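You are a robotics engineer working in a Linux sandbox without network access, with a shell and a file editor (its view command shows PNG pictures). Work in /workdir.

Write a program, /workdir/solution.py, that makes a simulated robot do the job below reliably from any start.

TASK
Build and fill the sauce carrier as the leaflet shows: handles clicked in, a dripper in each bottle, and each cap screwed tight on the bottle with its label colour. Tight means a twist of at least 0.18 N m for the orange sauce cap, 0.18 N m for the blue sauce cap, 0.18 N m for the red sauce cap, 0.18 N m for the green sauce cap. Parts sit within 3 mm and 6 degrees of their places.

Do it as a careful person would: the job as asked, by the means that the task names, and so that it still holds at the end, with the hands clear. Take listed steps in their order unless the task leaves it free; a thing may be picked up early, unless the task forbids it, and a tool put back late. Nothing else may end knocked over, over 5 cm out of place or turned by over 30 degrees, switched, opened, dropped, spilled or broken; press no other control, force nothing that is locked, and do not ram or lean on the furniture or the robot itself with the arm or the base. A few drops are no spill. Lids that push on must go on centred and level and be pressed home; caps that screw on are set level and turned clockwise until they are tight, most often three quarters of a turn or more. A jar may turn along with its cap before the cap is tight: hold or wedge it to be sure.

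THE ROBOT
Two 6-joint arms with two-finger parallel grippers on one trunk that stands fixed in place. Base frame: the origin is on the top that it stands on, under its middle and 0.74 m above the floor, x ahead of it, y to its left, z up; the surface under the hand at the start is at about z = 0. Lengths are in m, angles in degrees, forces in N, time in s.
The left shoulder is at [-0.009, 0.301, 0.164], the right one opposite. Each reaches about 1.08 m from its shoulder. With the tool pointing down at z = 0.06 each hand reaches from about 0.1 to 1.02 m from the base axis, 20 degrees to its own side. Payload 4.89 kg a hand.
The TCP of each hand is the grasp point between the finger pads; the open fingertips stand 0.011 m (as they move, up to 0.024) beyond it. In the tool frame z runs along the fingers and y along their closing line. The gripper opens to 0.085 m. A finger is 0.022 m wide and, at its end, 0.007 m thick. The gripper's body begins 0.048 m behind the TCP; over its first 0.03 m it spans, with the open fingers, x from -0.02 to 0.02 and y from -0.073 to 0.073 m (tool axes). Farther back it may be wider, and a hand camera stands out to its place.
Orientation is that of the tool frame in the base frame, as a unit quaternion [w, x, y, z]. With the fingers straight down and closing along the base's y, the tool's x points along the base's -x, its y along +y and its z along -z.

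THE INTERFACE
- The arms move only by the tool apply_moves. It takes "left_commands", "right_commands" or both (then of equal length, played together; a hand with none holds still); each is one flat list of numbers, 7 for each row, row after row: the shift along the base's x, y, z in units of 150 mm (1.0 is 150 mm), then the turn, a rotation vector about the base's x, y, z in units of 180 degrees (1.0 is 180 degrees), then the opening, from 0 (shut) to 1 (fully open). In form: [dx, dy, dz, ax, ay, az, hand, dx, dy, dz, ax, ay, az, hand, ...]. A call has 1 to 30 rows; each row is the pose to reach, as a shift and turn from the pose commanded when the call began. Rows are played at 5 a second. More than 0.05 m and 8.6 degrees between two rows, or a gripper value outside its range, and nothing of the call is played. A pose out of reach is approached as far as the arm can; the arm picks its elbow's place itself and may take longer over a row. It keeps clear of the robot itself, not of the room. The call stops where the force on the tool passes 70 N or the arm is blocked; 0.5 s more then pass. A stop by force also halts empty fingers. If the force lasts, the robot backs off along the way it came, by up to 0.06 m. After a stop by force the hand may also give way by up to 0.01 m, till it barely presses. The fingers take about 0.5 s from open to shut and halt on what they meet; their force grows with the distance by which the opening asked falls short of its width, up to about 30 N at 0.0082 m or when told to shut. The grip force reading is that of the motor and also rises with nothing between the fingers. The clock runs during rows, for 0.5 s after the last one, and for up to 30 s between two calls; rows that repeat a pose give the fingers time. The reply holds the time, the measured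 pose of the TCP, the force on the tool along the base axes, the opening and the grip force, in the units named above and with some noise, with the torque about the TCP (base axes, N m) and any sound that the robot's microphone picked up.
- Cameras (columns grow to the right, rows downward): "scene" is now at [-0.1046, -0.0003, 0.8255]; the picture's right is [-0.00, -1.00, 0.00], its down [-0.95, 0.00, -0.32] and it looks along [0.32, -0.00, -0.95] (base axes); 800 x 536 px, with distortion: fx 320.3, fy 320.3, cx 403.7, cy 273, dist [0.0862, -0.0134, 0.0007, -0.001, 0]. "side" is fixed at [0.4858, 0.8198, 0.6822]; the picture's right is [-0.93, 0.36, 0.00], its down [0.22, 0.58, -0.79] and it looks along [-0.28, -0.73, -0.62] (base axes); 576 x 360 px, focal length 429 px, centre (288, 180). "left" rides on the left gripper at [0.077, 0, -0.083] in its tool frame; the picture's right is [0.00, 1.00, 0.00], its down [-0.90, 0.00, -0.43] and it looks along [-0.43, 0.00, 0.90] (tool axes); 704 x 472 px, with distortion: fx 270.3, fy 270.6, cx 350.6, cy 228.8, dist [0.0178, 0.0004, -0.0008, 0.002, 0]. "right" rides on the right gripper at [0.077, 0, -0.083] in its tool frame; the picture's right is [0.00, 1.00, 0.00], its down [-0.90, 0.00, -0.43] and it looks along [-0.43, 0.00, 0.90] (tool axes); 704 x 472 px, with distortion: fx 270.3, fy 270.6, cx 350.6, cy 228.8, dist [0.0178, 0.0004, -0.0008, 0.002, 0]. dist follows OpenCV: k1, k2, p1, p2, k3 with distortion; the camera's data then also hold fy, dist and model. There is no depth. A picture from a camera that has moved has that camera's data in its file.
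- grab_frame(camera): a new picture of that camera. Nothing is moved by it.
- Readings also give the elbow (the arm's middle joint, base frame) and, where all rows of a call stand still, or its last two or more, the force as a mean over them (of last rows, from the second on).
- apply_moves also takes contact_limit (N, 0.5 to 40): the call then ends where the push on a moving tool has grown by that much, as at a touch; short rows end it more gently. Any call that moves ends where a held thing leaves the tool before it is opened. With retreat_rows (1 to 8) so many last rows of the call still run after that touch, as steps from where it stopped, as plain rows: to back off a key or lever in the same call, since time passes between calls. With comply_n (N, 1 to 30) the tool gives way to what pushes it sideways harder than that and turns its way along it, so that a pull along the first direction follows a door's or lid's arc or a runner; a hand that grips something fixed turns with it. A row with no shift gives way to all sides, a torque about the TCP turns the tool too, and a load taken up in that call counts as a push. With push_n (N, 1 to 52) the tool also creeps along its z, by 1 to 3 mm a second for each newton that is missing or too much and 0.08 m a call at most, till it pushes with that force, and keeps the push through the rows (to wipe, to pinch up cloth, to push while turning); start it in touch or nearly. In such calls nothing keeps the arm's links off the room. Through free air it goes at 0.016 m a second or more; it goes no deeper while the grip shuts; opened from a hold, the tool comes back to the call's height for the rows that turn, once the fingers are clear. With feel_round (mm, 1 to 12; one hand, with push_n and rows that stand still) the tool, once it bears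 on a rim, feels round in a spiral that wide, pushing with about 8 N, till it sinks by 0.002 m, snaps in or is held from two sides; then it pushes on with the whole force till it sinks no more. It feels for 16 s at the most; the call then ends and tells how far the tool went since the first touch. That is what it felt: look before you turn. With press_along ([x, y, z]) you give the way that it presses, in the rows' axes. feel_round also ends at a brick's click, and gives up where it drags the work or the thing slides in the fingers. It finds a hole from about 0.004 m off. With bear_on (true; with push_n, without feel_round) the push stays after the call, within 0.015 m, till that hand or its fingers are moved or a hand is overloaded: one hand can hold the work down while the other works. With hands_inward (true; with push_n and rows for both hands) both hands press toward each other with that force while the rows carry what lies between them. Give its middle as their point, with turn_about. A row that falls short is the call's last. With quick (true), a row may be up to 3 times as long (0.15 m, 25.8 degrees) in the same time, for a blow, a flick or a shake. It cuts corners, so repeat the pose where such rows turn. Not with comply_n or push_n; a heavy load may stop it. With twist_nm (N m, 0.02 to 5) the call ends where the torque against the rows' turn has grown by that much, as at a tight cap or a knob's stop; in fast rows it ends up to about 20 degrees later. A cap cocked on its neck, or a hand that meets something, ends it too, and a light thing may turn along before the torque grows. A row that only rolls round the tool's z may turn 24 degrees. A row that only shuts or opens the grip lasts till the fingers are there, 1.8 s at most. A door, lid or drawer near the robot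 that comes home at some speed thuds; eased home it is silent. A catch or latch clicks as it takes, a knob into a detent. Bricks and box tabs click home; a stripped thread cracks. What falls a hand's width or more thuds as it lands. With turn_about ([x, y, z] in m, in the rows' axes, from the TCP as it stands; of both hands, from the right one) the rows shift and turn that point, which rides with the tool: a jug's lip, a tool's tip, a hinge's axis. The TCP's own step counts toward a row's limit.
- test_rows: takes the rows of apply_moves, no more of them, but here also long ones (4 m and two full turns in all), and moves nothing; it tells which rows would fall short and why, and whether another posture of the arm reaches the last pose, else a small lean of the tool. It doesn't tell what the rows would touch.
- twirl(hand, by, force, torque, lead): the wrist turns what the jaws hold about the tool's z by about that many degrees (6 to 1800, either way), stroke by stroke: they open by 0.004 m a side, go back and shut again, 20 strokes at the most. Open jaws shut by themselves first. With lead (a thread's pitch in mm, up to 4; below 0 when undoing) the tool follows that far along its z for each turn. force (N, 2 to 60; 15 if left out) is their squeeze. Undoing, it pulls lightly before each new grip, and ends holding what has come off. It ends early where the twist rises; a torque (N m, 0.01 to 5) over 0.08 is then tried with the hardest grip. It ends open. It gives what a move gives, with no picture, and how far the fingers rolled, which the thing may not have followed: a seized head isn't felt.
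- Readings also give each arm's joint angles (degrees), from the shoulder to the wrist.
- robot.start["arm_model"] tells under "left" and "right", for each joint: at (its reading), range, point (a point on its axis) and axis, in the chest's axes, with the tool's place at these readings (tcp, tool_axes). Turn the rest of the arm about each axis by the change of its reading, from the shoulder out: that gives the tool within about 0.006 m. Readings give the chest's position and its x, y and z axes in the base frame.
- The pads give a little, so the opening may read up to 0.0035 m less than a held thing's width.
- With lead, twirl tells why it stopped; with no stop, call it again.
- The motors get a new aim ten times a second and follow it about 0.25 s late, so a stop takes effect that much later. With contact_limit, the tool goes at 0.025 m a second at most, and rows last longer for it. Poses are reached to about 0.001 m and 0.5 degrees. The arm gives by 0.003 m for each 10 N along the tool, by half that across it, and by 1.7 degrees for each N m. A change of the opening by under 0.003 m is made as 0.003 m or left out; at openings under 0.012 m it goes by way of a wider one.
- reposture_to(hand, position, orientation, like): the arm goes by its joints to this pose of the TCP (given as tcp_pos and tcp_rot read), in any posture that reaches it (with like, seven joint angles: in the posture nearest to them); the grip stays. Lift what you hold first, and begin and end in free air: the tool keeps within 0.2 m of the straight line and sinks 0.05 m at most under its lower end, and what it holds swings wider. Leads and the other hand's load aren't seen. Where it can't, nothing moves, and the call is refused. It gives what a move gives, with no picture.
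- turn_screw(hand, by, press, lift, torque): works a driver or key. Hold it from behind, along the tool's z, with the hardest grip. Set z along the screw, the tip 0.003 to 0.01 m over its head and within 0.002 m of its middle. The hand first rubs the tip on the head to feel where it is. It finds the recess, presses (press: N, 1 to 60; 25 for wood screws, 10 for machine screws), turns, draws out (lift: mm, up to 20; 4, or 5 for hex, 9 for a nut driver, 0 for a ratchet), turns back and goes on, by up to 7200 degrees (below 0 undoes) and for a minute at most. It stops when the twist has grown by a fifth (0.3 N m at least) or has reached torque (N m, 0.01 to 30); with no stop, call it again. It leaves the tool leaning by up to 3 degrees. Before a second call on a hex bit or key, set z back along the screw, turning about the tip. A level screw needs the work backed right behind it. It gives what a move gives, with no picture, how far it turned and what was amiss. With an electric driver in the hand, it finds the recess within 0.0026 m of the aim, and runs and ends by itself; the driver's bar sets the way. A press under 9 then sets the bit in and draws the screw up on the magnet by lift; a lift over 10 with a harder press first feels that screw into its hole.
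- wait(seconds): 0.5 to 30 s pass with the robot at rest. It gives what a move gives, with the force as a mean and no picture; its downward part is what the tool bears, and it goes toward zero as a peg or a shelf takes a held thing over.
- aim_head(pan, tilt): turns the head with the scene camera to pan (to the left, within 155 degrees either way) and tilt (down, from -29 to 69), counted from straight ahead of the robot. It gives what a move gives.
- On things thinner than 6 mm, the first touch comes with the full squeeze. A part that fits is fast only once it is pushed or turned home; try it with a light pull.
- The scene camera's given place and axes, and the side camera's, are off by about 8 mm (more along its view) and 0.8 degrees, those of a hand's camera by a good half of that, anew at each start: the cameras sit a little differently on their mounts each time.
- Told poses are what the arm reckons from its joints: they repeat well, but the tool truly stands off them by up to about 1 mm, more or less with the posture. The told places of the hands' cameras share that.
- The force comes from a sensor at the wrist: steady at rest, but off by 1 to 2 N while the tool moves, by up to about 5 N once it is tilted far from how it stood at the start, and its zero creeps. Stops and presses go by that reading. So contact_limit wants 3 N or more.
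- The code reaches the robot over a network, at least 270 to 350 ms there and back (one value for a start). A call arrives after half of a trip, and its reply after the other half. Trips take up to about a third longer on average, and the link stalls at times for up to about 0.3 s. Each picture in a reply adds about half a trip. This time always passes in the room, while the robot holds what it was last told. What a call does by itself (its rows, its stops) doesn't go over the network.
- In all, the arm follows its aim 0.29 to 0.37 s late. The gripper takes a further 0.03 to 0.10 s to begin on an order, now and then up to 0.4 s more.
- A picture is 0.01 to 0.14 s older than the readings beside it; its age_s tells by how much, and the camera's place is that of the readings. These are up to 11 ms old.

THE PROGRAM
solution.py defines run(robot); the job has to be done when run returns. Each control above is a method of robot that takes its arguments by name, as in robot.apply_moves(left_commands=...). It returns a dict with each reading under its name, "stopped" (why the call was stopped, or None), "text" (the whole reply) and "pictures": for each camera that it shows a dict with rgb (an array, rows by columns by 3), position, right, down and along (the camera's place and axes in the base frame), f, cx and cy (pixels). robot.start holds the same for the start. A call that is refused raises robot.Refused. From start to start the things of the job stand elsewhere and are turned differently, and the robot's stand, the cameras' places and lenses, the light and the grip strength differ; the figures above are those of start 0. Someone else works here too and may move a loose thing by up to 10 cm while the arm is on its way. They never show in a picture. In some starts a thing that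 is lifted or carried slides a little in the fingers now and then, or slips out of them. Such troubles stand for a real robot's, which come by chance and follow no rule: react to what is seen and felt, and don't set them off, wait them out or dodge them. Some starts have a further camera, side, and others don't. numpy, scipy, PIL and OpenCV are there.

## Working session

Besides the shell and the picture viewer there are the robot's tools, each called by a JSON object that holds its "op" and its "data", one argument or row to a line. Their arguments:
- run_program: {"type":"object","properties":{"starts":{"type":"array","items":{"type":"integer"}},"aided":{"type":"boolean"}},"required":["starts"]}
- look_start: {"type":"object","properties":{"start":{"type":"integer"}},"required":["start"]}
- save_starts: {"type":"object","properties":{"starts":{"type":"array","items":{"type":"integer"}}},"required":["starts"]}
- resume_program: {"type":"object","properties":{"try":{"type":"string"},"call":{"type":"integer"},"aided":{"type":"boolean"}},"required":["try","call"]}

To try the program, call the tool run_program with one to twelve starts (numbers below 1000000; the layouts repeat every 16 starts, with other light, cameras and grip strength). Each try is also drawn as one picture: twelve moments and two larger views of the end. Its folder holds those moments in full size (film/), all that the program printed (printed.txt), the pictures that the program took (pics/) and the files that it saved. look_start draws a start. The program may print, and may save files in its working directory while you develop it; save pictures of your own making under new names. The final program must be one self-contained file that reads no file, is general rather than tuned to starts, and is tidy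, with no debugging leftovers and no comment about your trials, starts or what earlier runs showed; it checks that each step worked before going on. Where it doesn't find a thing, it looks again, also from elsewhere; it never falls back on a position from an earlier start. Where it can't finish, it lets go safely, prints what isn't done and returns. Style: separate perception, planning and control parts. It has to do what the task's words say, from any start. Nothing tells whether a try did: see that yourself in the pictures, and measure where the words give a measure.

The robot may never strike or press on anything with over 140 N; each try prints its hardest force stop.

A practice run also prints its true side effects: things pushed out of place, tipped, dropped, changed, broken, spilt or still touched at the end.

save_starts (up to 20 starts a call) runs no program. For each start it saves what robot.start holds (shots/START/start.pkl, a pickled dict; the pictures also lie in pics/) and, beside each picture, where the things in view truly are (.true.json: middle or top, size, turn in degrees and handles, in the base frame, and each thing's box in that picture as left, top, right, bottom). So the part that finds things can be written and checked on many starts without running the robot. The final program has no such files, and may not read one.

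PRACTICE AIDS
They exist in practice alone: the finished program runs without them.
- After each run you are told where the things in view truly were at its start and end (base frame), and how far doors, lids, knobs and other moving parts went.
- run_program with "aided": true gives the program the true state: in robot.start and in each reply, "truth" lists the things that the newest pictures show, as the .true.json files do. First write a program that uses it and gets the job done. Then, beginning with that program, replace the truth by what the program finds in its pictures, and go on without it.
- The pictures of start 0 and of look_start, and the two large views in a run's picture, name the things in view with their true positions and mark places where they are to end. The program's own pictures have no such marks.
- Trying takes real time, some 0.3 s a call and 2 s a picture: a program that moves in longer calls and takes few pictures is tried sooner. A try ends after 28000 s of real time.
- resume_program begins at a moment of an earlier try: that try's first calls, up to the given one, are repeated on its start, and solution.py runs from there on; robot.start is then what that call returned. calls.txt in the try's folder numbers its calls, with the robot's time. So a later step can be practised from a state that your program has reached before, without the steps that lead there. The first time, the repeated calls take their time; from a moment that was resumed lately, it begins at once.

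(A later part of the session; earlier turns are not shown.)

{"op": "run_program", "data": {
  "starts": [33,35,37,39,42,43,45,46,48,54,56,57],
  "aided": true
}}

```text
start 33: the program ran to its end; ended at 550 s after 221 calls; force stops 0; side effects: none; picture: runs/025_start33/film.png
truly, at the start (base frame, m): sauce carrier base middle [0.343, 0.135, 0.036], turned -131.0 degrees; notched side slat middle [0.455, 0.45, 0.032], turned -90.0 degrees; notched side slat middle [0.397, 0.45, 0.032], turned -90.0 degrees; divider middle [0.335, 0.538, 0.032], turned -90.0 degrees; divider middle [0.335, 0.45, 0.032], turned -90.0 degrees; divider middle [0.335, 0.362, 0.032], turned -90.0 degrees; comeback sauce bottle middle [0.3, -0.21, 0.075], turned -90.0 degrees; white dripper middle [0.44, -0.06, 0.015], turned -90.0 degrees; ranch sauce bottle middle [0.44, -0.21, 0.075], turned -90.0 degrees; white dripper middle [0.37, -0.06, 0.015], turned -90.0 degrees; hot pepper sauce bottle middle [0.218, -0.157, 0.075], turned -117.0 degrees; white dripper middle [0.3, -0.06, 0.015], turned -90.0 degrees; green tomato sauce bottle middle [0.37, -0.21, 0.075], turned -90.0 degrees; white dripper middle [0.23, -0.06, 0.015], turned -90.0 degrees; wire carrier handle middle [0.255, 0.51, 0.041], turned 0.0 degrees; wire carrier handle middle [0.255, 0.39, 0.041], turned 0.0 degrees
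truly, at the end (base frame, m): sauce carrier base middle [0.343, 0.136, 0.036], turned -131.0 degrees; notched side slat middle [0.32, 0.156, 0.04], turned -131.0 degrees; notched side slat middle [0.366, 0.116, 0.04], turned -131.0 degrees; divider middle [0.305, 0.093, 0.04], turned 139.0 degrees; divider middle [0.381, 0.179, 0.04], turned 139.0 degrees; divider middle [0.343, 0.136, 0.04], turned 139.0 degrees; comeback sauce bottle middle [0.246, -0.23, 0.027], turned -73.0 degrees; white dripper middle [0.44, -0.06, 0.015], turned -90.0 degrees; ranch sauce bottle middle [0.362, 0.158, 0.083], turned -56.0 degrees; white dripper middle [0.37, -0.06, 0.015], turned -90.0 degrees; hot pepper sauce bottle middle [0.325, 0.115, 0.083], turned -83.0 degrees; white dripper middle [0.3, -0.06, 0.015], turned -90.0 degrees; green tomato sauce bottle middle [0.288, 0.074, 0.083], turned -71.0 degrees; white dripper middle [0.23, -0.06, 0.015], turned -90.0 degrees; wire carrier handle middle [0.255, 0.51, 0.041], turned 0.0 degrees; wire carrier handle middle [0.255, 0.39, 0.041], turned 0.0 degrees
51 Setback: the slat slipped out of the fingers.
138 INJECT topple orange toward 191
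143 Setback: the bottle slipped out of the fingers.
218 Setback: no hand can bring the orange bottle.
218 Setback: no hand can bring the orange bottle.
218 Setback: no hand can bring the orange bottle.
218 Setback: no hand can bring the orange bottle.
218 Setback: no hand can bring the orange bottle.
218 Setback: no hand can bring the orange bottle.
218 Setback: no hand can bring the orange bottle.
218 Setback: no hand can bring the orange bottle.
221 Not done: orange bottle, orange dripper, blue dripper, red dripper, green dripper, orange cap, blue cap, red c
calls 221 sim 550 cpu 107

start 35: the program ran to its end; ended at 983 s after 315 calls; force stops 0; side effects: none; picture: runs/025_start35/film.png
truly, at the start (base frame, m): sauce carrier base middle [0.332, 0.142, 0.036], turned -84.0 degrees; notched side slat middle [0.455, 0.45, 0.032], turned -90.0 degrees; notched side slat middle [0.397, 0.45, 0.032], turned -90.0 degrees; divider middle [0.335, 0.538, 0.032], turned -90.0 degrees; divider middle [0.335, 0.45, 0.032], turned -90.0 degrees; divider middle [0.335, 0.362, 0.032], turned -90.0 degrees; comeback sauce bottle middle [0.3, -0.21, 0.075], turned -90.0 degrees; white dripper middle [0.44, -0.06, 0.015], turned -90.0 degrees; ranch sauce bottle middle [0.44, -0.21, 0.075], turned -90.0 degrees; white dripper middle [0.37, -0.06, 0.015], turned -90.0 degrees; hot pepper sauce bottle middle [0.091, -0.132, 0.071], turned 27.0 degrees; white dripper middle [0.3, -0.06, 0.015], turned -90.0 degrees; green tomato sauce bottle middle [0.37, -0.21, 0.075], turned -90.0 degrees; white dripper middle [0.23, -0.06, 0.015], turned -90.0 degrees; wire carrier handle middle [0.255, 0.51, 0.041], turned 0.0 degrees; wire carrier handle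 middle [0.255, 0.39, 0.041], turned 0.0 degrees
truly, at the end (base frame, m): sauce carrier base middle [0.332, 0.144, 0.036], turned -84.0 degrees; notched side slat middle [0.363, 0.147, 0.04], turned -84.0 degrees; notched side slat middle [0.303, 0.14, 0.04], turned -84.0 degrees; divider middle [0.327, 0.201, 0.04], turned -174.0 degrees; divider middle [0.339, 0.088, 0.04], turned -173.0 degrees; divider middle [0.332, 0.144, 0.04], turned -174.0 degrees; comeback sauce bottle middle [0.336, -0.173, 0.027], turned -53.0 degrees; white dripper middle [0.44, -0.06, 0.015], turned -90.0 degrees; ranch sauce bottle middle [0.329, 0.172, 0.083], turned -69.0 degrees; white dripper middle [0.367, -0.029, 0.014], turned 113.0 degrees; hot pepper sauce bottle middle [0.334, 0.116, 0.083], turned 63.0 degrees; white dripper middle [0.3, -0.06, 0.015], turned -90.0 degrees; green tomato sauce bottle middle [0.342, 0.058, 0.083], turned -69.0 degrees; white dripper middle [0.23, -0.06, 0.015], turned -90.0 degrees; wire carrier handle middle [0.255, 0.51, 0.041], turned 0.0 degrees; wire carrier handle middle [0.255, 0.39, 0.041], turned 0.0 degrees
117 Setback: the divider slipped out of the fingers.
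172 INJECT topple orange toward 41
177 Setback: the bottle slipped out of the fingers.
239 Setback: it can't find: bottle.
311 Setback: no hand can bring the orange bottle.
311 Setback: no hand can bring the orange bottle.
311 Setback: no hand can bring the orange bottle.
311 Setback: no hand can bring the orange bottle.
311 Setback: no hand can bring the orange bottle.
311 Setback: no hand can bring the orange bottle.
311 Setback: no hand can bring the orange bottle.
311 Setback: no hand can bring the orange bottle.
315 Not done: orange bottle, orange dripper, blue dripper, red dripper, green dripper, orange cap, blue cap, red c
calls 315 sim 983 cpu 336

start 37: the program ran to its end; ended at 1516 s after 701 calls; force stops 0; side effects: none; picture: runs/025_start37/film.png
truly, at the start (base frame, m): sauce carrier base middle [0.32, 0.119, 0.036], turned -20.0 degrees; notched side slat middle [0.455, 0.45, 0.032], turned -90.0 degrees; notched side slat middle [0.397, 0.45, 0.032], turned -90.0 degrees; divider middle [0.335, 0.538, 0.032], turned -90.0 degrees; divider middle [0.335, 0.45, 0.032], turned -90.0 degrees; divider middle [0.335, 0.362, 0.032], turned -90.0 degrees; comeback sauce bottle middle [0.3, -0.21, 0.075], turned -90.0 degrees; white dripper middle [0.44, -0.06, 0.015], turned -90.0 degrees; ranch sauce bottle middle [0.44, -0.21, 0.075], turned -90.0 degrees; white dripper middle [0.37, -0.06, 0.015], turned -90.0 degrees; hot pepper sauce bottle middle [0.095, -0.091, 0.071], turned 65.0 degrees; white dripper middle [0.3, -0.06, 0.015], turned -90.0 degrees; green tomato sauce bottle middle [0.37, -0.21, 0.075], turned -90.0 degrees; white dripper middle [0.23, -0.06, 0.015], turned -90.0 degrees; wire carrier handle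 middle [0.255, 0.51, 0.041], turned 0.0 degrees; wire carrier handle middle [0.255, 0.39, 0.041], turned 0.0 degrees
truly, at the end (base frame, m): sauce carrier base middle [0.321, 0.117, 0.036], turned -21.0 degrees; notched side slat middle [0.311, 0.088, 0.04], turned 159.0 degrees; notched side slat middle [0.333, 0.144, 0.04], turned 159.0 degrees; divider middle [0.376, 0.096, 0.04], turned -112.0 degrees; divider middle [0.268, 0.136, 0.04], turned -112.0 degrees; divider middle [0.322, 0.115, 0.04], turned -112.0 degrees; comeback sauce bottle middle [0.243, 0.148, 0.083], turned 154.0 degrees; white dripper middle [0.349, 0.106, 0.156], turned 149.0 degrees; ranch sauce bottle middle [0.295, 0.128, 0.083], turned 169.0 degrees; white dripper middle [0.401, 0.086, 0.156], turned 151.0 degrees; hot pepper sauce bottle middle [0.349, 0.106, 0.083], turned -26.0 degrees; white dripper middle [0.295, 0.128, 0.156], turned 168.0 degrees; green tomato sauce bottle middle [0.401, 0.086, 0.083], turned 167.0 degrees; white dripper middle [0.243, 0.148, 0.156], turned 154.0 degrees; wire carrier handle middle [0.44, 0.07, 0.089], turned -21.0 degrees; wire carrier handle middle [0.202, 0.164, 0.089], turned -21.0 degrees
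190 INJECT topple red toward 17
195 Setback: the bottle slipped out of the fingers.
701 The carrier is built and filled.
calls 701 sim 1516 cpu 138

start 39: the program ran to its end; ended at 1508 s after 658 calls; force stops 0; side effects: none; picture: runs/025_start39/film.png
truly, at the start (base frame, m): sauce carrier base middle [0.312, 0.162, 0.036], turned -180.0 degrees; notched side slat middle [0.455, 0.45, 0.032], turned -90.0 degrees; notched side slat middle [0.397, 0.45, 0.032], turned -90.0 degrees; divider middle [0.335, 0.538, 0.032], turned -90.0 degrees; divider middle [0.335, 0.45, 0.032], turned -90.0 degrees; divider middle [0.335, 0.362, 0.032], turned -90.0 degrees; comeback sauce bottle middle [0.3, -0.21, 0.075], turned -90.0 degrees; white dripper middle [0.44, -0.06, 0.015], turned -90.0 degrees; ranch sauce bottle middle [0.44, -0.21, 0.075], turned -90.0 degrees; white dripper middle [0.37, -0.06, 0.015], turned -90.0 degrees; hot pepper sauce bottle middle [0.045, -0.095, 0.071], turned 179.0 degrees; white dripper middle [0.3, -0.06, 0.015], turned -90.0 degrees; green tomato sauce bottle middle [0.37, -0.21, 0.075], turned -90.0 degrees; white dripper middle [0.23, -0.06, 0.015], turned -90.0 degrees; wire carrier handle middle [0.255, 0.51, 0.041], turned 0.0 degrees; wire carrier handle middle [0.255, 0.39, 0.041], turned 0.0 degrees
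truly, at the end (base frame, m): sauce carrier base middle [0.313, 0.163, 0.036], turned -179.0 degrees; notched side slat middle [0.313, 0.194, 0.04], turned -179.0 degrees; notched side slat middle [0.313, 0.133, 0.04], turned -179.0 degrees; divider middle [0.37, 0.164, 0.04], turned -90.0 degrees; divider middle [0.313, 0.163, 0.04], turned -90.0 degrees; divider middle [0.257, 0.162, 0.04], turned -90.0 degrees; comeback sauce bottle middle [0.398, 0.164, 0.083], turned -170.0 degrees; white dripper middle [0.227, 0.162, 0.156], turned -176.0 degrees; ranch sauce bottle middle [0.34, 0.164, 0.083], turned 179.0 degrees; white dripper middle [0.284, 0.164, 0.156], turned 160.0 degrees; hot pepper sauce bottle middle [0.284, 0.164, 0.083], turned 31.0 degrees; white dripper middle [0.399, 0.164, 0.156], turned 156.0 degrees; green tomato sauce bottle middle [0.227, 0.162, 0.083], turned -157.0 degrees; white dripper middle [0.34, 0.164, 0.156], turned 144.0 degrees; wire carrier handle middle [0.185, 0.161, 0.089], turned -179.0 degrees; wire carrier handle middle [0.441, 0.165, 0.089], turned 0.0 degrees
145 INJECT topple orange toward -15
150 Setback: the bottle slipped out of the fingers.
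215 Setback: the bottle slipped out of the fingers.
658 The carrier is built and filled.
calls 658 sim 1508 cpu 156

start 42: the program ran to its end; ended at 1789 s after 839 calls; force stops 0; side effects: none; picture: runs/025_start42/film.png
truly, at the start (base frame, m): sauce carrier base middle [0.333, 0.497, 0.036], turned -111.0 degrees; notched side slat middle [0.405, 0.8, 0.032], turned -90.0 degrees; notched side slat middle [0.347, 0.8, 0.032], turned -90.0 degrees; divider middle [0.285, 0.888, 0.032], turned -90.0 degrees; divider middle [0.285, 0.8, 0.032], turned -90.0 degrees; divider middle [0.285, 0.712, 0.032], turned -90.0 degrees; comeback sauce bottle middle [0.25, 0.14, 0.075], turned -90.0 degrees; white dripper middle [0.39, 0.29, 0.015], turned -90.0 degrees; ranch sauce bottle middle [0.39, 0.14, 0.075], turned -90.0 degrees; white dripper middle [0.32, 0.29, 0.015], turned -90.0 degrees; hot pepper sauce bottle middle [0.079, 0.103, 0.071], turned -165.0 degrees; white dripper middle [0.25, 0.29, 0.015], turned -90.0 degrees; green tomato sauce bottle middle [0.32, 0.14, 0.075], turned -90.0 degrees; white dripper middle [0.18, 0.29, 0.015], turned -90.0 degrees; wire carrier handle middle [0.205, 0.86, 0.041], turned 0.0 degrees; wire carrier handle middle [0.205, 0.74, 0.041], turned 0.0 degrees
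truly, at the end (base frame, m): sauce carrier base middle [0.333, 0.499, 0.036], turned -110.0 degrees; notched side slat middle [0.362, 0.49, 0.04], turned -110.0 degrees; notched side slat middle [0.305, 0.511, 0.04], turned -110.0 degrees; divider middle [0.334, 0.501, 0.04], turned 160.0 degrees; divider middle [0.315, 0.447, 0.04], turned 160.0 degrees; divider middle [0.354, 0.554, 0.04], turned 160.0 degrees; comeback sauce bottle middle [0.364, 0.58, 0.083], turned -126.0 degrees; white dripper middle [0.305, 0.42, 0.156], turned 174.0 degrees; ranch sauce bottle middle [0.344, 0.526, 0.083], turned -174.0 degrees; hot pepper sauce bottle middle [0.323, 0.473, 0.083], turned 174.0 degrees; white dripper middle [0.324, 0.473, 0.156], turned -174.0 degrees; green tomato sauce bottle middle [0.304, 0.42, 0.083], turned -155.0 degrees; white dripper middle [0.364, 0.58, 0.156], turned 179.0 degrees; wire carrier handle middle [0.289, 0.379, 0.089], turned -110.0 degrees; wire carrier handle middle [0.378, 0.619, 0.089], turned 69.0 degrees; orange sauce cap middle [0.364, 0.58, 0.155], turned 48.0 degrees
187 INJECT topple blue toward 97
192 Setback: the bottle slipped out of the fingers.
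659 Setback: the fingers did not close on the cap.
839 The carrier is built and filled.
calls 839 sim 1789 cpu 171

start 43: the program ran to its end; ended at 932 s after 280 calls; force stops 0; side effects: none; picture: runs/025_start43/film.png
truly, at the start (base frame, m): sauce carrier base middle [0.332, 0.155, 0.036], turned -91.0 degrees; notched side slat middle [0.455, 0.45, 0.032], turned -90.0 degrees; notched side slat middle [0.397, 0.45, 0.032], turned -90.0 degrees; divider middle [0.335, 0.538, 0.032], turned -90.0 degrees; divider middle [0.335, 0.45, 0.032], turned -90.0 degrees; divider middle [0.335, 0.362, 0.032], turned -90.0 degrees; comeback sauce bottle middle [0.3, -0.21, 0.075], turned -90.0 degrees; white dripper middle [0.44, -0.06, 0.015], turned -90.0 degrees; ranch sauce bottle middle [0.44, -0.21, 0.075], turned -90.0 degrees; white dripper middle [0.37, -0.06, 0.015], turned -90.0 degrees; hot pepper sauce bottle middle [0.084, -0.145, 0.071], turned -16.0 degrees; white dripper middle [0.3, -0.06, 0.015], turned -90.0 degrees; green tomato sauce bottle middle [0.37, -0.21, 0.075], turned -90.0 degrees; white dripper middle [0.23, -0.06, 0.015], turned -90.0 degrees; wire carrier handle middle [0.255, 0.51, 0.041], turned 0.0 degrees; wire carrier handle middle [0.255, 0.39, 0.041], turned 0.0 degrees
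truly, at the end (base frame, m): sauce carrier base middle [0.33, 0.156, 0.036], turned -90.0 degrees; notched side slat middle [0.299, 0.156, 0.04], turned -90.0 degrees; notched side slat middle [0.361, 0.155, 0.04], turned -90.0 degrees; divider middle [0.33, 0.213, 0.04], turned 179.0 degrees; divider middle [0.331, 0.155, 0.04], turned 180.0 degrees; divider middle [0.289, 0.38, 0.016], turned -83.0 degrees; comeback sauce bottle middle [0.3, -0.21, 0.075], turned -90.0 degrees; white dripper middle [0.44, -0.06, 0.015], turned -90.0 degrees; ranch sauce bottle middle [0.44, -0.21, 0.075], turned -90.0 degrees; white dripper middle [0.37, -0.06, 0.015], turned -90.0 degrees; hot pepper sauce bottle middle [0.084, -0.145, 0.071], turned -16.0 degrees; white dripper middle [0.3, -0.06, 0.015], turned -90.0 degrees; green tomato sauce bottle middle [0.37, -0.21, 0.075], turned -90.0 degrees; white dripper middle [0.23, -0.06, 0.015], turned -90.0 degrees; wire carrier handle middle [0.255, 0.51, 0.041], turned 0.0 degrees; wire carrier handle middle [0.255, 0.391, 0.041], turned 1.0 degrees
179 Setback: the divider slipped out of the fingers.
180 Trying another viewpoint: the left arm stopped in row 1 (left hand): the held thing left the tool; the command
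209 Setback: the divider is not where it was.
260 Setback: it can't find: divider.
278 Setback: no hand can bring the divider.
278 Setback: no hand can bring the divider.
278 Setback: no hand can bring the divider.
278 Setback: no hand can bring the divider.
278 Setback: no hand can bring the divider.
280 Not done: divider, orange bottle, blue bottle, red bottle, green bottle, orange dripper, blue dripper, red dri
calls 280 sim 931 cpu 347

start 45: the program ran to its end; ended at 1484 s after 710 calls; force stops 0; side effects: none; picture: runs/025_start45/film.png
truly, at the start (base frame, m): sauce carrier base middle [0.316, 0.139, 0.036], turned 163.0 degrees; notched side slat middle [0.455, 0.45, 0.032], turned -90.0 degrees; notched side slat middle [0.397, 0.45, 0.032], turned -90.0 degrees; divider middle [0.335, 0.538, 0.032], turned -90.0 degrees; divider middle [0.335, 0.45, 0.032], turned -90.0 degrees; divider middle [0.335, 0.362, 0.032], turned -90.0 degrees; comeback sauce bottle middle [0.3, -0.21, 0.075], turned -90.0 degrees; white dripper middle [0.44, -0.06, 0.015], turned -90.0 degrees; ranch sauce bottle middle [0.44, -0.21, 0.075], turned -90.0 degrees; white dripper middle [0.37, -0.06, 0.015], turned -90.0 degrees; hot pepper sauce bottle middle [0.12, -0.088, 0.071], turned 171.0 degrees; white dripper middle [0.3, -0.06, 0.015], turned -90.0 degrees; green tomato sauce bottle middle [0.37, -0.21, 0.075], turned -90.0 degrees; white dripper middle [0.23, -0.06, 0.015], turned -90.0 degrees; wire carrier handle middle [0.255, 0.51, 0.041], turned 0.0 degrees; wire carrier handle middle [0.255, 0.39, 0.041], turned 0.0 degrees
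truly, at the end (base frame, m): sauce carrier base middle [0.319, 0.138, 0.036], turned 163.0 degrees; notched side slat middle [0.31, 0.109, 0.04], turned 162.0 degrees; notched side slat middle [0.329, 0.167, 0.04], turned 162.0 degrees; divider middle [0.265, 0.155, 0.04], turned -107.0 degrees; divider middle [0.375, 0.121, 0.04], turned -107.0 degrees; divider middle [0.32, 0.138, 0.04], turned -107.0 degrees; comeback sauce bottle middle [0.4, 0.113, 0.083], turned 169.0 degrees; ranch sauce bottle middle [0.346, 0.13, 0.083], turned 174.0 degrees; hot pepper sauce bottle middle [0.292, 0.146, 0.083], turned 88.0 degrees; green tomato sauce bottle middle [0.238, 0.164, 0.083], turned 170.0 degrees; wire carrier handle middle [0.197, 0.177, 0.089], turned -17.0 degrees; wire carrier handle middle [0.441, 0.1, 0.089], turned -17.0 degrees; orange sauce cap middle [0.4, 0.113, 0.155], turned -47.0 degrees; blue sauce cap middle [0.346, 0.13, 0.155], turned 104.0 degrees; red sauce cap middle [0.292, 0.146, 0.155], turned -87.0 degrees; green sauce cap middle [0.238, 0.164, 0.155], turned -33.0 degrees
86 Setback: the divider slipped out of the fingers.
206 INJECT topple red toward 150
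211 Setback: the bottle slipped out of the fingers.
710 The carrier is built and filled.
calls 710 sim 1484 cpu 147

start 46: the program ran to its end; ended at 1543 s after 705 calls; force stops 0; side effects: none; picture: runs/025_start46/film.png
truly, at the start (base frame, m): sauce carrier base middle [0.319, 0.186, 0.036], turned -156.0 degrees; notched side slat middle [0.455, 0.45, 0.032], turned -90.0 degrees; notched side slat middle [0.397, 0.45, 0.032], turned -90.0 degrees; divider middle [0.335, 0.538, 0.032], turned -90.0 degrees; divider middle [0.335, 0.45, 0.032], turned -90.0 degrees; divider middle [0.335, 0.362, 0.032], turned -90.0 degrees; comeback sauce bottle middle [0.3, -0.21, 0.075], turned -90.0 degrees; white dripper middle [0.44, -0.06, 0.015], turned -90.0 degrees; ranch sauce bottle middle [0.44, -0.21, 0.075], turned -90.0 degrees; white dripper middle [0.37, -0.06, 0.015], turned -90.0 degrees; hot pepper sauce bottle middle [0.22, -0.143, 0.075], turned -131.0 degrees; white dripper middle [0.3, -0.06, 0.015], turned -90.0 degrees; green tomato sauce bottle middle [0.37, -0.21, 0.075], turned -90.0 degrees; white dripper middle [0.23, -0.06, 0.015], turned -90.0 degrees; wire carrier handle middle [0.255, 0.51, 0.041], turned 0.0 degrees; wire carrier handle middle [0.255, 0.39, 0.041], turned 0.0 degrees
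truly, at the end (base frame, m): sauce carrier base middle [0.32, 0.186, 0.036], turned -156.0 degrees; notched side slat middle [0.308, 0.214, 0.04], turned -157.0 degrees; notched side slat middle [0.332, 0.158, 0.04], turned -156.0 degrees; divider middle [0.268, 0.162, 0.04], turned 113.0 degrees; divider middle [0.373, 0.209, 0.04], turned -66.0 degrees; divider middle [0.321, 0.186, 0.04], turned -66.0 degrees; comeback sauce bottle middle [0.399, 0.22, 0.083], turned 169.0 degrees; white dripper middle [0.242, 0.152, 0.156], turned 145.0 degrees; ranch sauce bottle middle [0.346, 0.197, 0.083], turned 171.0 degrees; white dripper middle [0.294, 0.175, 0.156], turned 175.0 degrees; hot pepper sauce bottle middle [0.294, 0.175, 0.083], turned 148.0 degrees; white dripper middle [0.399, 0.219, 0.156], turned 175.0 degrees; green tomato sauce bottle middle [0.242, 0.152, 0.083], turned 161.0 degrees; white dripper middle [0.346, 0.197, 0.156], turned 165.0 degrees; wire carrier handle middle [0.203, 0.135, 0.089], turned -156.0 degrees; wire carrier handle middle [0.437, 0.238, 0.089], turned 24.0 degrees
55 Setback: the slat slipped out of the fingers.
149 INJECT topple orange toward 145
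154 Setback: the bottle slipped out of the fingers.
705 The carrier is built and filled.
calls 705 sim 1543 cpu 156

start 48: the program ran to its end; ended at 628 s after 160 calls; force stops 0; side effects: none; picture: runs/025_start48/film.png
truly, at the start (base frame, m): sauce carrier base middle [0.23, -0.019, 0.036], turned -34.0 degrees; notched side slat middle [0.406, 0.3, 0.032], turned -90.0 degrees; notched side slat middle [0.348, 0.3, 0.032], turned -90.0 degrees; divider middle [0.286, 0.388, 0.032], turned -90.0 degrees; divider middle [0.286, 0.3, 0.032], turned -90.0 degrees; divider middle [0.286, 0.212, 0.032], turned -90.0 degrees; comeback sauce bottle middle [0.25, -0.36, 0.075], turned -90.0 degrees; white dripper middle [0.39, -0.21, 0.015], turned -90.0 degrees; ranch sauce bottle middle [0.39, -0.36, 0.075], turned -90.0 degrees; white dripper middle [0.32, -0.21, 0.015], turned -90.0 degrees; hot pepper sauce bottle middle [-0.048, -0.181, 0.023], turned 44.0 degrees; white dripper middle [0.25, -0.21, 0.015], turned -90.0 degrees; green tomato sauce bottle middle [0.32, -0.36, 0.075], turned -90.0 degrees; white dripper middle [0.18, -0.21, 0.015], turned -90.0 degrees; wire carrier handle middle [0.206, 0.36, 0.041], turned 0.0 degrees; wire carrier handle middle [0.206, 0.24, 0.041], turned 0.0 degrees
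truly, at the end (base frame, m): sauce carrier base middle [0.228, -0.021, 0.036], turned -48.0 degrees; notched side slat middle [0.251, -0.001, 0.04], turned -48.0 degrees; notched side slat middle [0.205, -0.042, 0.04], turned 132.0 degrees; divider middle [0.286, 0.388, 0.032], turned -90.0 degrees; divider middle [0.286, 0.3, 0.032], turned -90.0 degrees; divider middle [0.228, -0.021, 0.04], turned -138.0 degrees; comeback sauce bottle middle [0.251, -0.36, 0.075], turned -91.0 degrees; white dripper middle [0.391, -0.21, 0.015], turned -90.0 degrees; ranch sauce bottle middle [0.391, -0.36, 0.075], turned -90.0 degrees; white dripper middle [0.321, -0.21, 0.015], turned -90.0 degrees; hot pepper sauce bottle middle [-0.048, -0.181, 0.023], turned 44.0 degrees; white dripper middle [0.251, -0.21, 0.015], turned -90.0 degrees; green tomato sauce bottle middle [0.321, -0.36, 0.075], turned -90.0 degrees; white dripper middle [0.181, -0.21, 0.015], turned -90.0 degrees; wire carrier handle middle [0.206, 0.36, 0.041], turned 0.0 degrees; wire carrier handle middle [0.206, 0.24, 0.041], turned 0.0 degrees
way.
45 Trying another viewpoint: the left arm has no free way.
45 Trying another viewpoint: the left arm has no free way.
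45 Setback: no viewpoint can be reached.
52 Trying another viewpoint: the left arm has no free way.
52 Trying another viewpoint: the left arm has no free way.
52 Trying another viewpoint: the left arm has no free way.
52 Trying another viewpoint: the left arm has no free way.
52 Trying another viewpoint: the left arm has no free way.
52 Trying another viewpoint: the left arm has no free way.
52 Setback: no viewpoint can be reached.
59 Trying another viewpoint: the left arm has no free way.
59 Trying another viewpoint: the left arm has no free way.
59 Trying another viewpoint: the left arm has no free way.
59 Trying another viewpoint: the left arm has no free way.
59 Trying another viewpoint: the left arm has no free way.
62 Trying another viewpoint: the left arm has no free way.
62 Trying another viewpoint: the left arm has no free way.
62 Trying another viewpoint: the left arm has no free way.
62 Trying another viewpoint: the left arm has no free way.
62 Trying another viewpoint: the left arm has no free way.
62 Trying another viewpoint: the left arm has no free way.
62 Setback: no viewpoint can be reached.
69 Trying another viewpoint: the left arm has no free way.
69 Trying another viewpoint: the left arm has no free way.
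69 Trying another viewpoint: the left arm has no free way.
76 Trying another viewpoint: the left arm has no free way.
76 Trying another viewpoint: the left arm has no free way.
76 Trying another viewpoint: the left arm has no free way.
76 Trying another viewpoint: the left arm has no free way.
76 Trying another viewpoint: the left arm has no free way.
76 Trying another viewpoint: the left arm has no free way.
76 Setback: no viewpoint can be reached.
84 Trying another viewpoint: the left arm has no free way.
160 Setback: the left arm has no free way.
160 Setback: the left arm has no free way.
160 Setback: the left arm has no free way.
160 Setback: the left arm has no free way.
160 Setback: the left arm has no free way.
160 Setback: the left arm has no free way.
160 Setback: the left arm has no free way.
160 Setback: the left arm has no free way.
160 The left hand stays where it is: the left arm has no free way.
160 The right hand stays where it is: the left arm has no free way.
160 Not done: divider, divider, orange bottle, blue bottle, red bottle, green bottle, orange dripper, blue dripper
calls 160 sim 627 cpu 404

start 54: the program ran to its end; ended at 1912 s after 812 calls; force stops 0; side effects: none; picture: runs/025_start54/film.png
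truly, at the start (base frame, m): sauce carrier base middle [0.304, 0.518, 0.036], turned -158.0 degrees; notched side slat middle [0.454, 0.843, 0.032], turned -91.0 degrees; notched side slat middle [0.396, 0.843, 0.032], turned -91.0 degrees; divider middle [0.335, 0.932, 0.032], turned -91.0 degrees; divider middle [0.334, 0.844, 0.032], turned -91.0 degrees; divider middle [0.333, 0.756, 0.032], turned -91.0 degrees; comeback sauce bottle middle [0.3, 0.19, 0.075], turned -90.0 degrees; white dripper middle [0.44, 0.34, 0.015], turned -90.0 degrees; ranch sauce bottle middle [0.44, 0.19, 0.075], turned -90.0 degrees; white dripper middle [0.37, 0.34, 0.015], turned -90.0 degrees; hot pepper sauce bottle middle [0.243, 0.105, 0.071], turned -89.0 degrees; white dripper middle [0.3, 0.34, 0.015], turned -90.0 degrees; green tomato sauce bottle middle [0.37, 0.19, 0.075], turned -90.0 degrees; white dripper middle [0.23, 0.34, 0.015], turned -90.0 degrees; wire carrier handle middle [0.255, 0.905, 0.041], turned -1.0 degrees; wire carrier handle middle [0.253, 0.785, 0.041], turned -1.0 degrees
truly, at the end (base frame, m): sauce carrier base middle [0.326, 0.537, 0.036], turned 161.0 degrees; notched side slat middle [0.316, 0.509, 0.04], turned -19.0 degrees; notched side slat middle [0.336, 0.567, 0.04], turned -19.0 degrees; divider middle [0.272, 0.556, 0.04], turned -109.0 degrees; divider middle [0.379, 0.519, 0.04], turned -109.0 degrees; divider middle [0.326, 0.539, 0.04], turned -109.0 degrees; comeback sauce bottle middle [0.406, 0.509, 0.083], turned -154.0 degrees; white dripper middle [0.3, 0.546, 0.156], turned -158.0 degrees; ranch sauce bottle middle [0.353, 0.529, 0.083], turned -156.0 degrees; white dripper middle [0.244, 0.565, 0.156], turned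 -152.0 degrees; hot pepper sauce bottle middle [0.3, 0.546, 0.083], turned -111.0 degrees; white dripper middle [0.406, 0.509, 0.156], turned 175.0 degrees; green tomato sauce bottle middle [0.245, 0.565, 0.083], turned -127.0 degrees; wire carrier handle middle [0.205, 0.58, 0.089], turned -19.0 degrees; wire carrier handle middle [0.447, 0.496, 0.089], turned -19.0 degrees; orange sauce cap middle [0.406, 0.509, 0.155], turned -10.0 degrees
162 INJECT topple orange toward 154
167 Setback: the bottle slipped out of the fingers.
261 Setback: the left arm stopped in row 2 (left hand): the held thing left the tool; the commanded pose is now th
293 Setback: the dripper is not where it was.
349 Setback: the dripper is not where it was.
429 Setback: it can't find: dripper.
437 Setback: the dripper is not where it was.
443 Setback: the dripper is not where it was.
449 Setback: the dripper is not where it was.
455 Setback: the dripper is not where it was.
461 Setback: the dripper is not where it was.
812 The carrier is built and filled.
calls 812 sim 1912 cpu 350

start 56: the program ran to its end; ended at 2167 s after 545 calls; force stops 0; side effects: none; picture: runs/025_start56/film.png
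truly, at the start (base frame, m): sauce carrier base middle [0.348, 0.253, 0.036], turned -131.0 degrees; notched side slat middle [0.455, 0.55, 0.032], turned -90.0 degrees; notched side slat middle [0.397, 0.55, 0.032], turned -90.0 degrees; divider middle [0.335, 0.638, 0.032], turned -90.0 degrees; divider middle [0.335, 0.55, 0.032], turned -90.0 degrees; divider middle [0.335, 0.462, 0.032], turned -90.0 degrees; comeback sauce bottle middle [0.3, -0.11, 0.075], turned -90.0 degrees; white dripper middle [0.44, 0.04, 0.015], turned -90.0 degrees; ranch sauce bottle middle [0.44, -0.11, 0.075], turned -90.0 degrees; white dripper middle [0.37, 0.04, 0.015], turned -90.0 degrees; hot pepper sauce bottle middle [0.149, -0.14, 0.071], turned -116.0 degrees; white dripper middle [0.3, 0.04, 0.015], turned -90.0 degrees; green tomato sauce bottle middle [0.37, -0.11, 0.075], turned -90.0 degrees; white dripper middle [0.23, 0.04, 0.015], turned -90.0 degrees; wire carrier handle middle [0.255, 0.61, 0.041], turned 0.0 degrees; wire carrier handle middle [0.255, 0.49, 0.041], turned 0.0 degrees
truly, at the end (base frame, m): sauce carrier base middle [0.348, 0.253, 0.036], turned -131.0 degrees; notched side slat middle [0.325, 0.273, 0.04], turned -131.0 degrees; notched side slat middle [0.372, 0.234, 0.04], turned -131.0 degrees; divider middle [0.311, 0.211, 0.04], turned 139.0 degrees; divider middle [0.385, 0.297, 0.04], turned 140.0 degrees; divider middle [0.349, 0.254, 0.04], turned 140.0 degrees; comeback sauce bottle middle [0.405, 0.318, 0.083], turned -25.0 degrees; white dripper middle [0.44, 0.04, 0.015], turned -90.0 degrees; ranch sauce bottle middle [0.434, -0.155, 0.035], turned -151.0 degrees; white dripper middle [0.37, 0.04, 0.015], turned -90.0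 degrees; hot pepper sauce bottle middle [0.149, -0.14, 0.071], turned -116.0 degrees; white dripper middle [0.3, 0.04, 0.015], turned -90.0 degrees; green tomato sauce bottle middle [0.37, -0.11, 0.075], turned -90.0 degrees; white dripper middle [0.23, 0.04, 0.015], turned -90.0 degrees; wire carrier handle middle [0.254, 0.61, 0.041], turned 0.0 degrees; wire carrier handle middle [0.254, 0.49, 0.041], turned 0.0 degrees
203 INJECT topple blue toward 247
208 Setback: the bottle slipped out of the fingers.
259 Setback: it can't find: bottle.
307 Setback: it can't find: bottle.
354 Trying another viewpoint: the right arm has no free way.
354 Trying another viewpoint: the right arm has no free way.
361 Setback: it can't find: bottle.
415 Setback: it can't find: bottle.
423 Setback: the bottle is not where it was.
481 Setback: it can't find: bottle.
543 Setback: it can't find: bottle.
545 Not done: blue bottle, red bottle, green bottle, orange dripper, blue dripper, red dripper, green dripper, ora
calls 545 sim 2167 cpu 862

start 57: the program ran to its end; ended at 654 s after 252 calls; force stops 0; side effects: none; picture: runs/025_start57/film.png
truly, at the start (base frame, m): sauce carrier base middle [0.309, 0.582, 0.036], turned 18.0 degrees; notched side slat middle [0.455, 0.85, 0.032], turned -90.0 degrees; notched side slat middle [0.397, 0.85, 0.032], turned -90.0 degrees; divider middle [0.335, 0.938, 0.032], turned -90.0 degrees; divider middle [0.335, 0.85, 0.032], turned -90.0 degrees; divider middle [0.335, 0.762, 0.032], turned -90.0 degrees; comeback sauce bottle middle [0.3, 0.19, 0.075], turned -90.0 degrees; white dripper middle [0.44, 0.34, 0.015], turned -90.0 degrees; ranch sauce bottle middle [0.44, 0.19, 0.075], turned -90.0 degrees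; white dripper middle [0.37, 0.34, 0.015], turned -90.0 degrees; hot pepper sauce bottle middle [0.1, 0.165, 0.071], turned 31.0 degrees; white dripper middle [0.3, 0.34, 0.015], turned -90.0 degrees; green tomato sauce bottle middle [0.37, 0.19, 0.075], turned -90.0 degrees; white dripper middle [0.23, 0.34, 0.015], turned -90.0 degrees; wire carrier handle middle [0.255, 0.91, 0.041], turned 0.0 degrees; wire carrier handle middle [0.255, 0.79, 0.041], turned 0.0 degrees
truly, at the end (base frame, m): sauce carrier base middle [0.338, 0.589, 0.036], turned 4.0 degrees; notched side slat middle [0.336, 0.62, 0.04], turned -176.0 degrees; notched side slat middle [0.341, 0.559, 0.04], turned 4.0 degrees; divider middle [0.395, 0.594, 0.04], turned -85.0 degrees; divider middle [0.282, 0.585, 0.04], turned -86.0 degrees; divider middle [0.338, 0.589, 0.04], turned -85.0 degrees; comeback sauce bottle middle [0.3, 0.19, 0.075], turned -90.0 degrees; white dripper middle [0.44, 0.34, 0.015], turned -90.0 degrees; ranch sauce bottle middle [0.31, 0.587, 0.083], turned -10.0 degrees; white dripper middle [0.37, 0.34, 0.015], turned -90.0 degrees; hot pepper sauce bottle middle [0.368, 0.592, 0.083], turned 125.0 degrees; white dripper middle [0.3, 0.34, 0.015], turned -90.0 degrees; green tomato sauce bottle middle [0.363, 0.106, 0.026], turned 53.0 degrees; white dripper middle [0.23, 0.34, 0.015], turned -90.0 degrees; wire carrier handle middle [0.255, 0.91, 0.041], turned 0.0 degrees; wire carrier handle middle [0.255, 0.79, 0.041], turned 0.0 degrees
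199 INJECT topple green toward 266
204 Setback: the bottle slipped out of the fingers.
225 Setback: the bottle is not where it was.
229 Setback: the bottle is not where it was.
233 Setback: the bottle is not where it was.
237 Setback: the bottle is not where it was.
241 Setback: the bottle is not where it was.
245 Setback: the bottle is not where it was.
249 Setback: the bottle is not where it was.
252 Not done: orange bottle, green bottle, orange dripper, blue dripper, red dripper, green dripper, orange cap, b
calls 252 sim 653 cpu 175
```

```bash
cd /workdir; grep -v "^[0-9]* [0-9]*   mv" runs/025_start48/log.txt | cut -c1-200 | sed -n '1,24p'; grep -v "^[0-9]* [0-9]*   mv" runs/025_start48/log.txt | awk '$1>=156' | cut -c1-220 | head -20
```

```text
8 10   update cpu3.0 +< blue tray [287.3 298.1   0. ] y-0.4 up1.00 loose>s0.63 +< handle [206.9 238.6   4. ] y-0.4 up1.00 loose>s0.44 true-est[-0.9  1.4  0.1] yaw0.0 tilt0 +< slat [349.3 297.7   4. ] 
16 24   update cpu1.6 +<blue bottle [ 388.3 -359.7    0. ] y0.0 up1.00 loose>s0.69 true-est[ 1.7 -0.3  4. ] yaw-90.0 tilt0 +<orange bottle [ 246.9 -359.8    0. ] y0.0 up1.00 loose>s0.59 true-est[ 3.1 
16 24 find blue tray white tray base bottle cap handle
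16 24 go_to_see [0.37 0.04 0.02] 0.2400 []
16 24 route [-0.53  0.36  0.42  0.    0.   -1.75] [-0.86  0.36  0.42  0.    0.    0.  ] 0.0850 []
16 24   route -> [[-0.86  0.36  0.42  0.    0.    0.  ]] cpu0.1
17 32 route [-0.58  0.36  0.42 -0.   -0.    1.74] [-0.61  0.47  0.42  0.    0.    1.66] 0.0850 []
17 32   route -> [[-0.61  0.47  0.42  0.    0.    1.66]] cpu0.1
19 33   update cpu3.5 +< base [230.7 -18.3   0. ] y-34.7 up1.00 loose>s0.68 true-est[-0.7 -0.7  0. ] yaw-34.0 tilt0 +< handle [207.7 358.6   4. ] y-0.4 up1.00 loose>s0.62 true-est[-1.7  1.4  0.1] yaw0
19 33 go_to_see [ 0.37 -0.24  0.02] 0.2400 [[ 0.33 -0.02  0.42]]
19 33 route [-0.61  0.47  0.42 -0.   -0.    1.65] [-0.95  0.72  0.42 -0.    0.    1.47] 0.0850 []
19 33   route -> [[-0.95  0.72  0.42 -0.    0.    1.47]] cpu0.1
21 41   update cpu3.3 
21 41 go_to_see [0.37 0.56 0.02] 0.2400 [[ 0.33 -0.02  0.42],[ 0.3  -0.27  0.42]]
21 41 route [-0.95  0.72  0.42 -0.    0.    1.47] [ 0.83  0.31  0.42 -0.    0.    1.27] 0.0850 []
21 41   route -> [[ 0.2   0.3   0.43  0.    0.    1.2 ] [ 0.83  0.31  0.42 -0 cpu0.2
24 53   update cpu2.5 
24 53 go_to_see [ 0.49 -0.08  0.02] 0.2400 [[ 0.33 -0.02  0.42],[ 0.3  -0.27  0.42],[0.41 0.49 0.42]]
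24 53 route [0.82 0.31 0.42 0.   0.01 1.27] [2.62 0.36 0.42 0.   0.   0.  ] 0.0850 []
24 53   route -> None cpu3.3
24 53 PRINT Trying another viewpoint: the left arm has no free way.
24 53 route [0.82 0.31 0.42 0.   0.01 1.27] [2.62 0.36 0.42 0.   0.   0.  ] 0.0850 []
24 53   route -> None cpu3.4
24 53 PRINT Trying another viewpoint: the left arm has no free way.
157 623   lower_load -> 0.0002 cpu0.0
160 627   closeup True < divider [227.9 -21.3  12. ] y41.9 up1.00 fitted> moved[ 0.07 -0.17 -0.08] sup0.48 true-est[ 0.1  0.3 -0. ] yaw-138.0 tilt0 cpu0.8
160 627 find base divider
160 627 pick_up < divider [286.8 387.7   4. ] y89.7 up1.00 loose> T(right w5 lean0 c0.63)
160 627 stand_before right < divider [286.8 387.7   4. ] y89.7 up1.00 loose> [-0.   0.  61.3] 0.0260
160 627 route [-0.92  0.45  0.22 -0.   -0.   -1.49] [2.62 0.36 0.42 0.   0.   0.  ] 0.0189 []
160 627   route -> None cpu8.8
160 627 PRINT Setback: the left arm has no free way.
160 627 recover 
160 627 find base divider
160 627 pick_up < divider [286.8 387.7   4. ] y89.7 up1.00 loose> T(right w5 lean0 c0.63)
160 627 stand_before right < divider [286.8 387.7   4. ] y89.7 up1.00 loose> [-0.   0.  61.3] 0.0260
160 627 route [-0.92  0.45  0.22 -0.   -0.   -1.49] [2.62 0.36 0.42 0.   0.   0.  ] 0.0189 []
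160 627   route -> None cpu8.6
160 627 PRINT Setback: the left arm has no free way.
160 627 recover 
160 627 find base divider
160 627 pick_up < divider [286.8 387.7   4. ] y89.7 up1.00 loose> T(right w5 lean0 c0.63)
160 627 stand_before right < divider [286.8 387.7   4. ] y89.7 up1.00 loose> [-0.   0.  61.3] 0.0260
160 627 route [-0.92  0.45  0.22 -0.   -0.   -1.49] [2.62 0.36 0.42 0.   0.   0.  ] 0.0189 []
```

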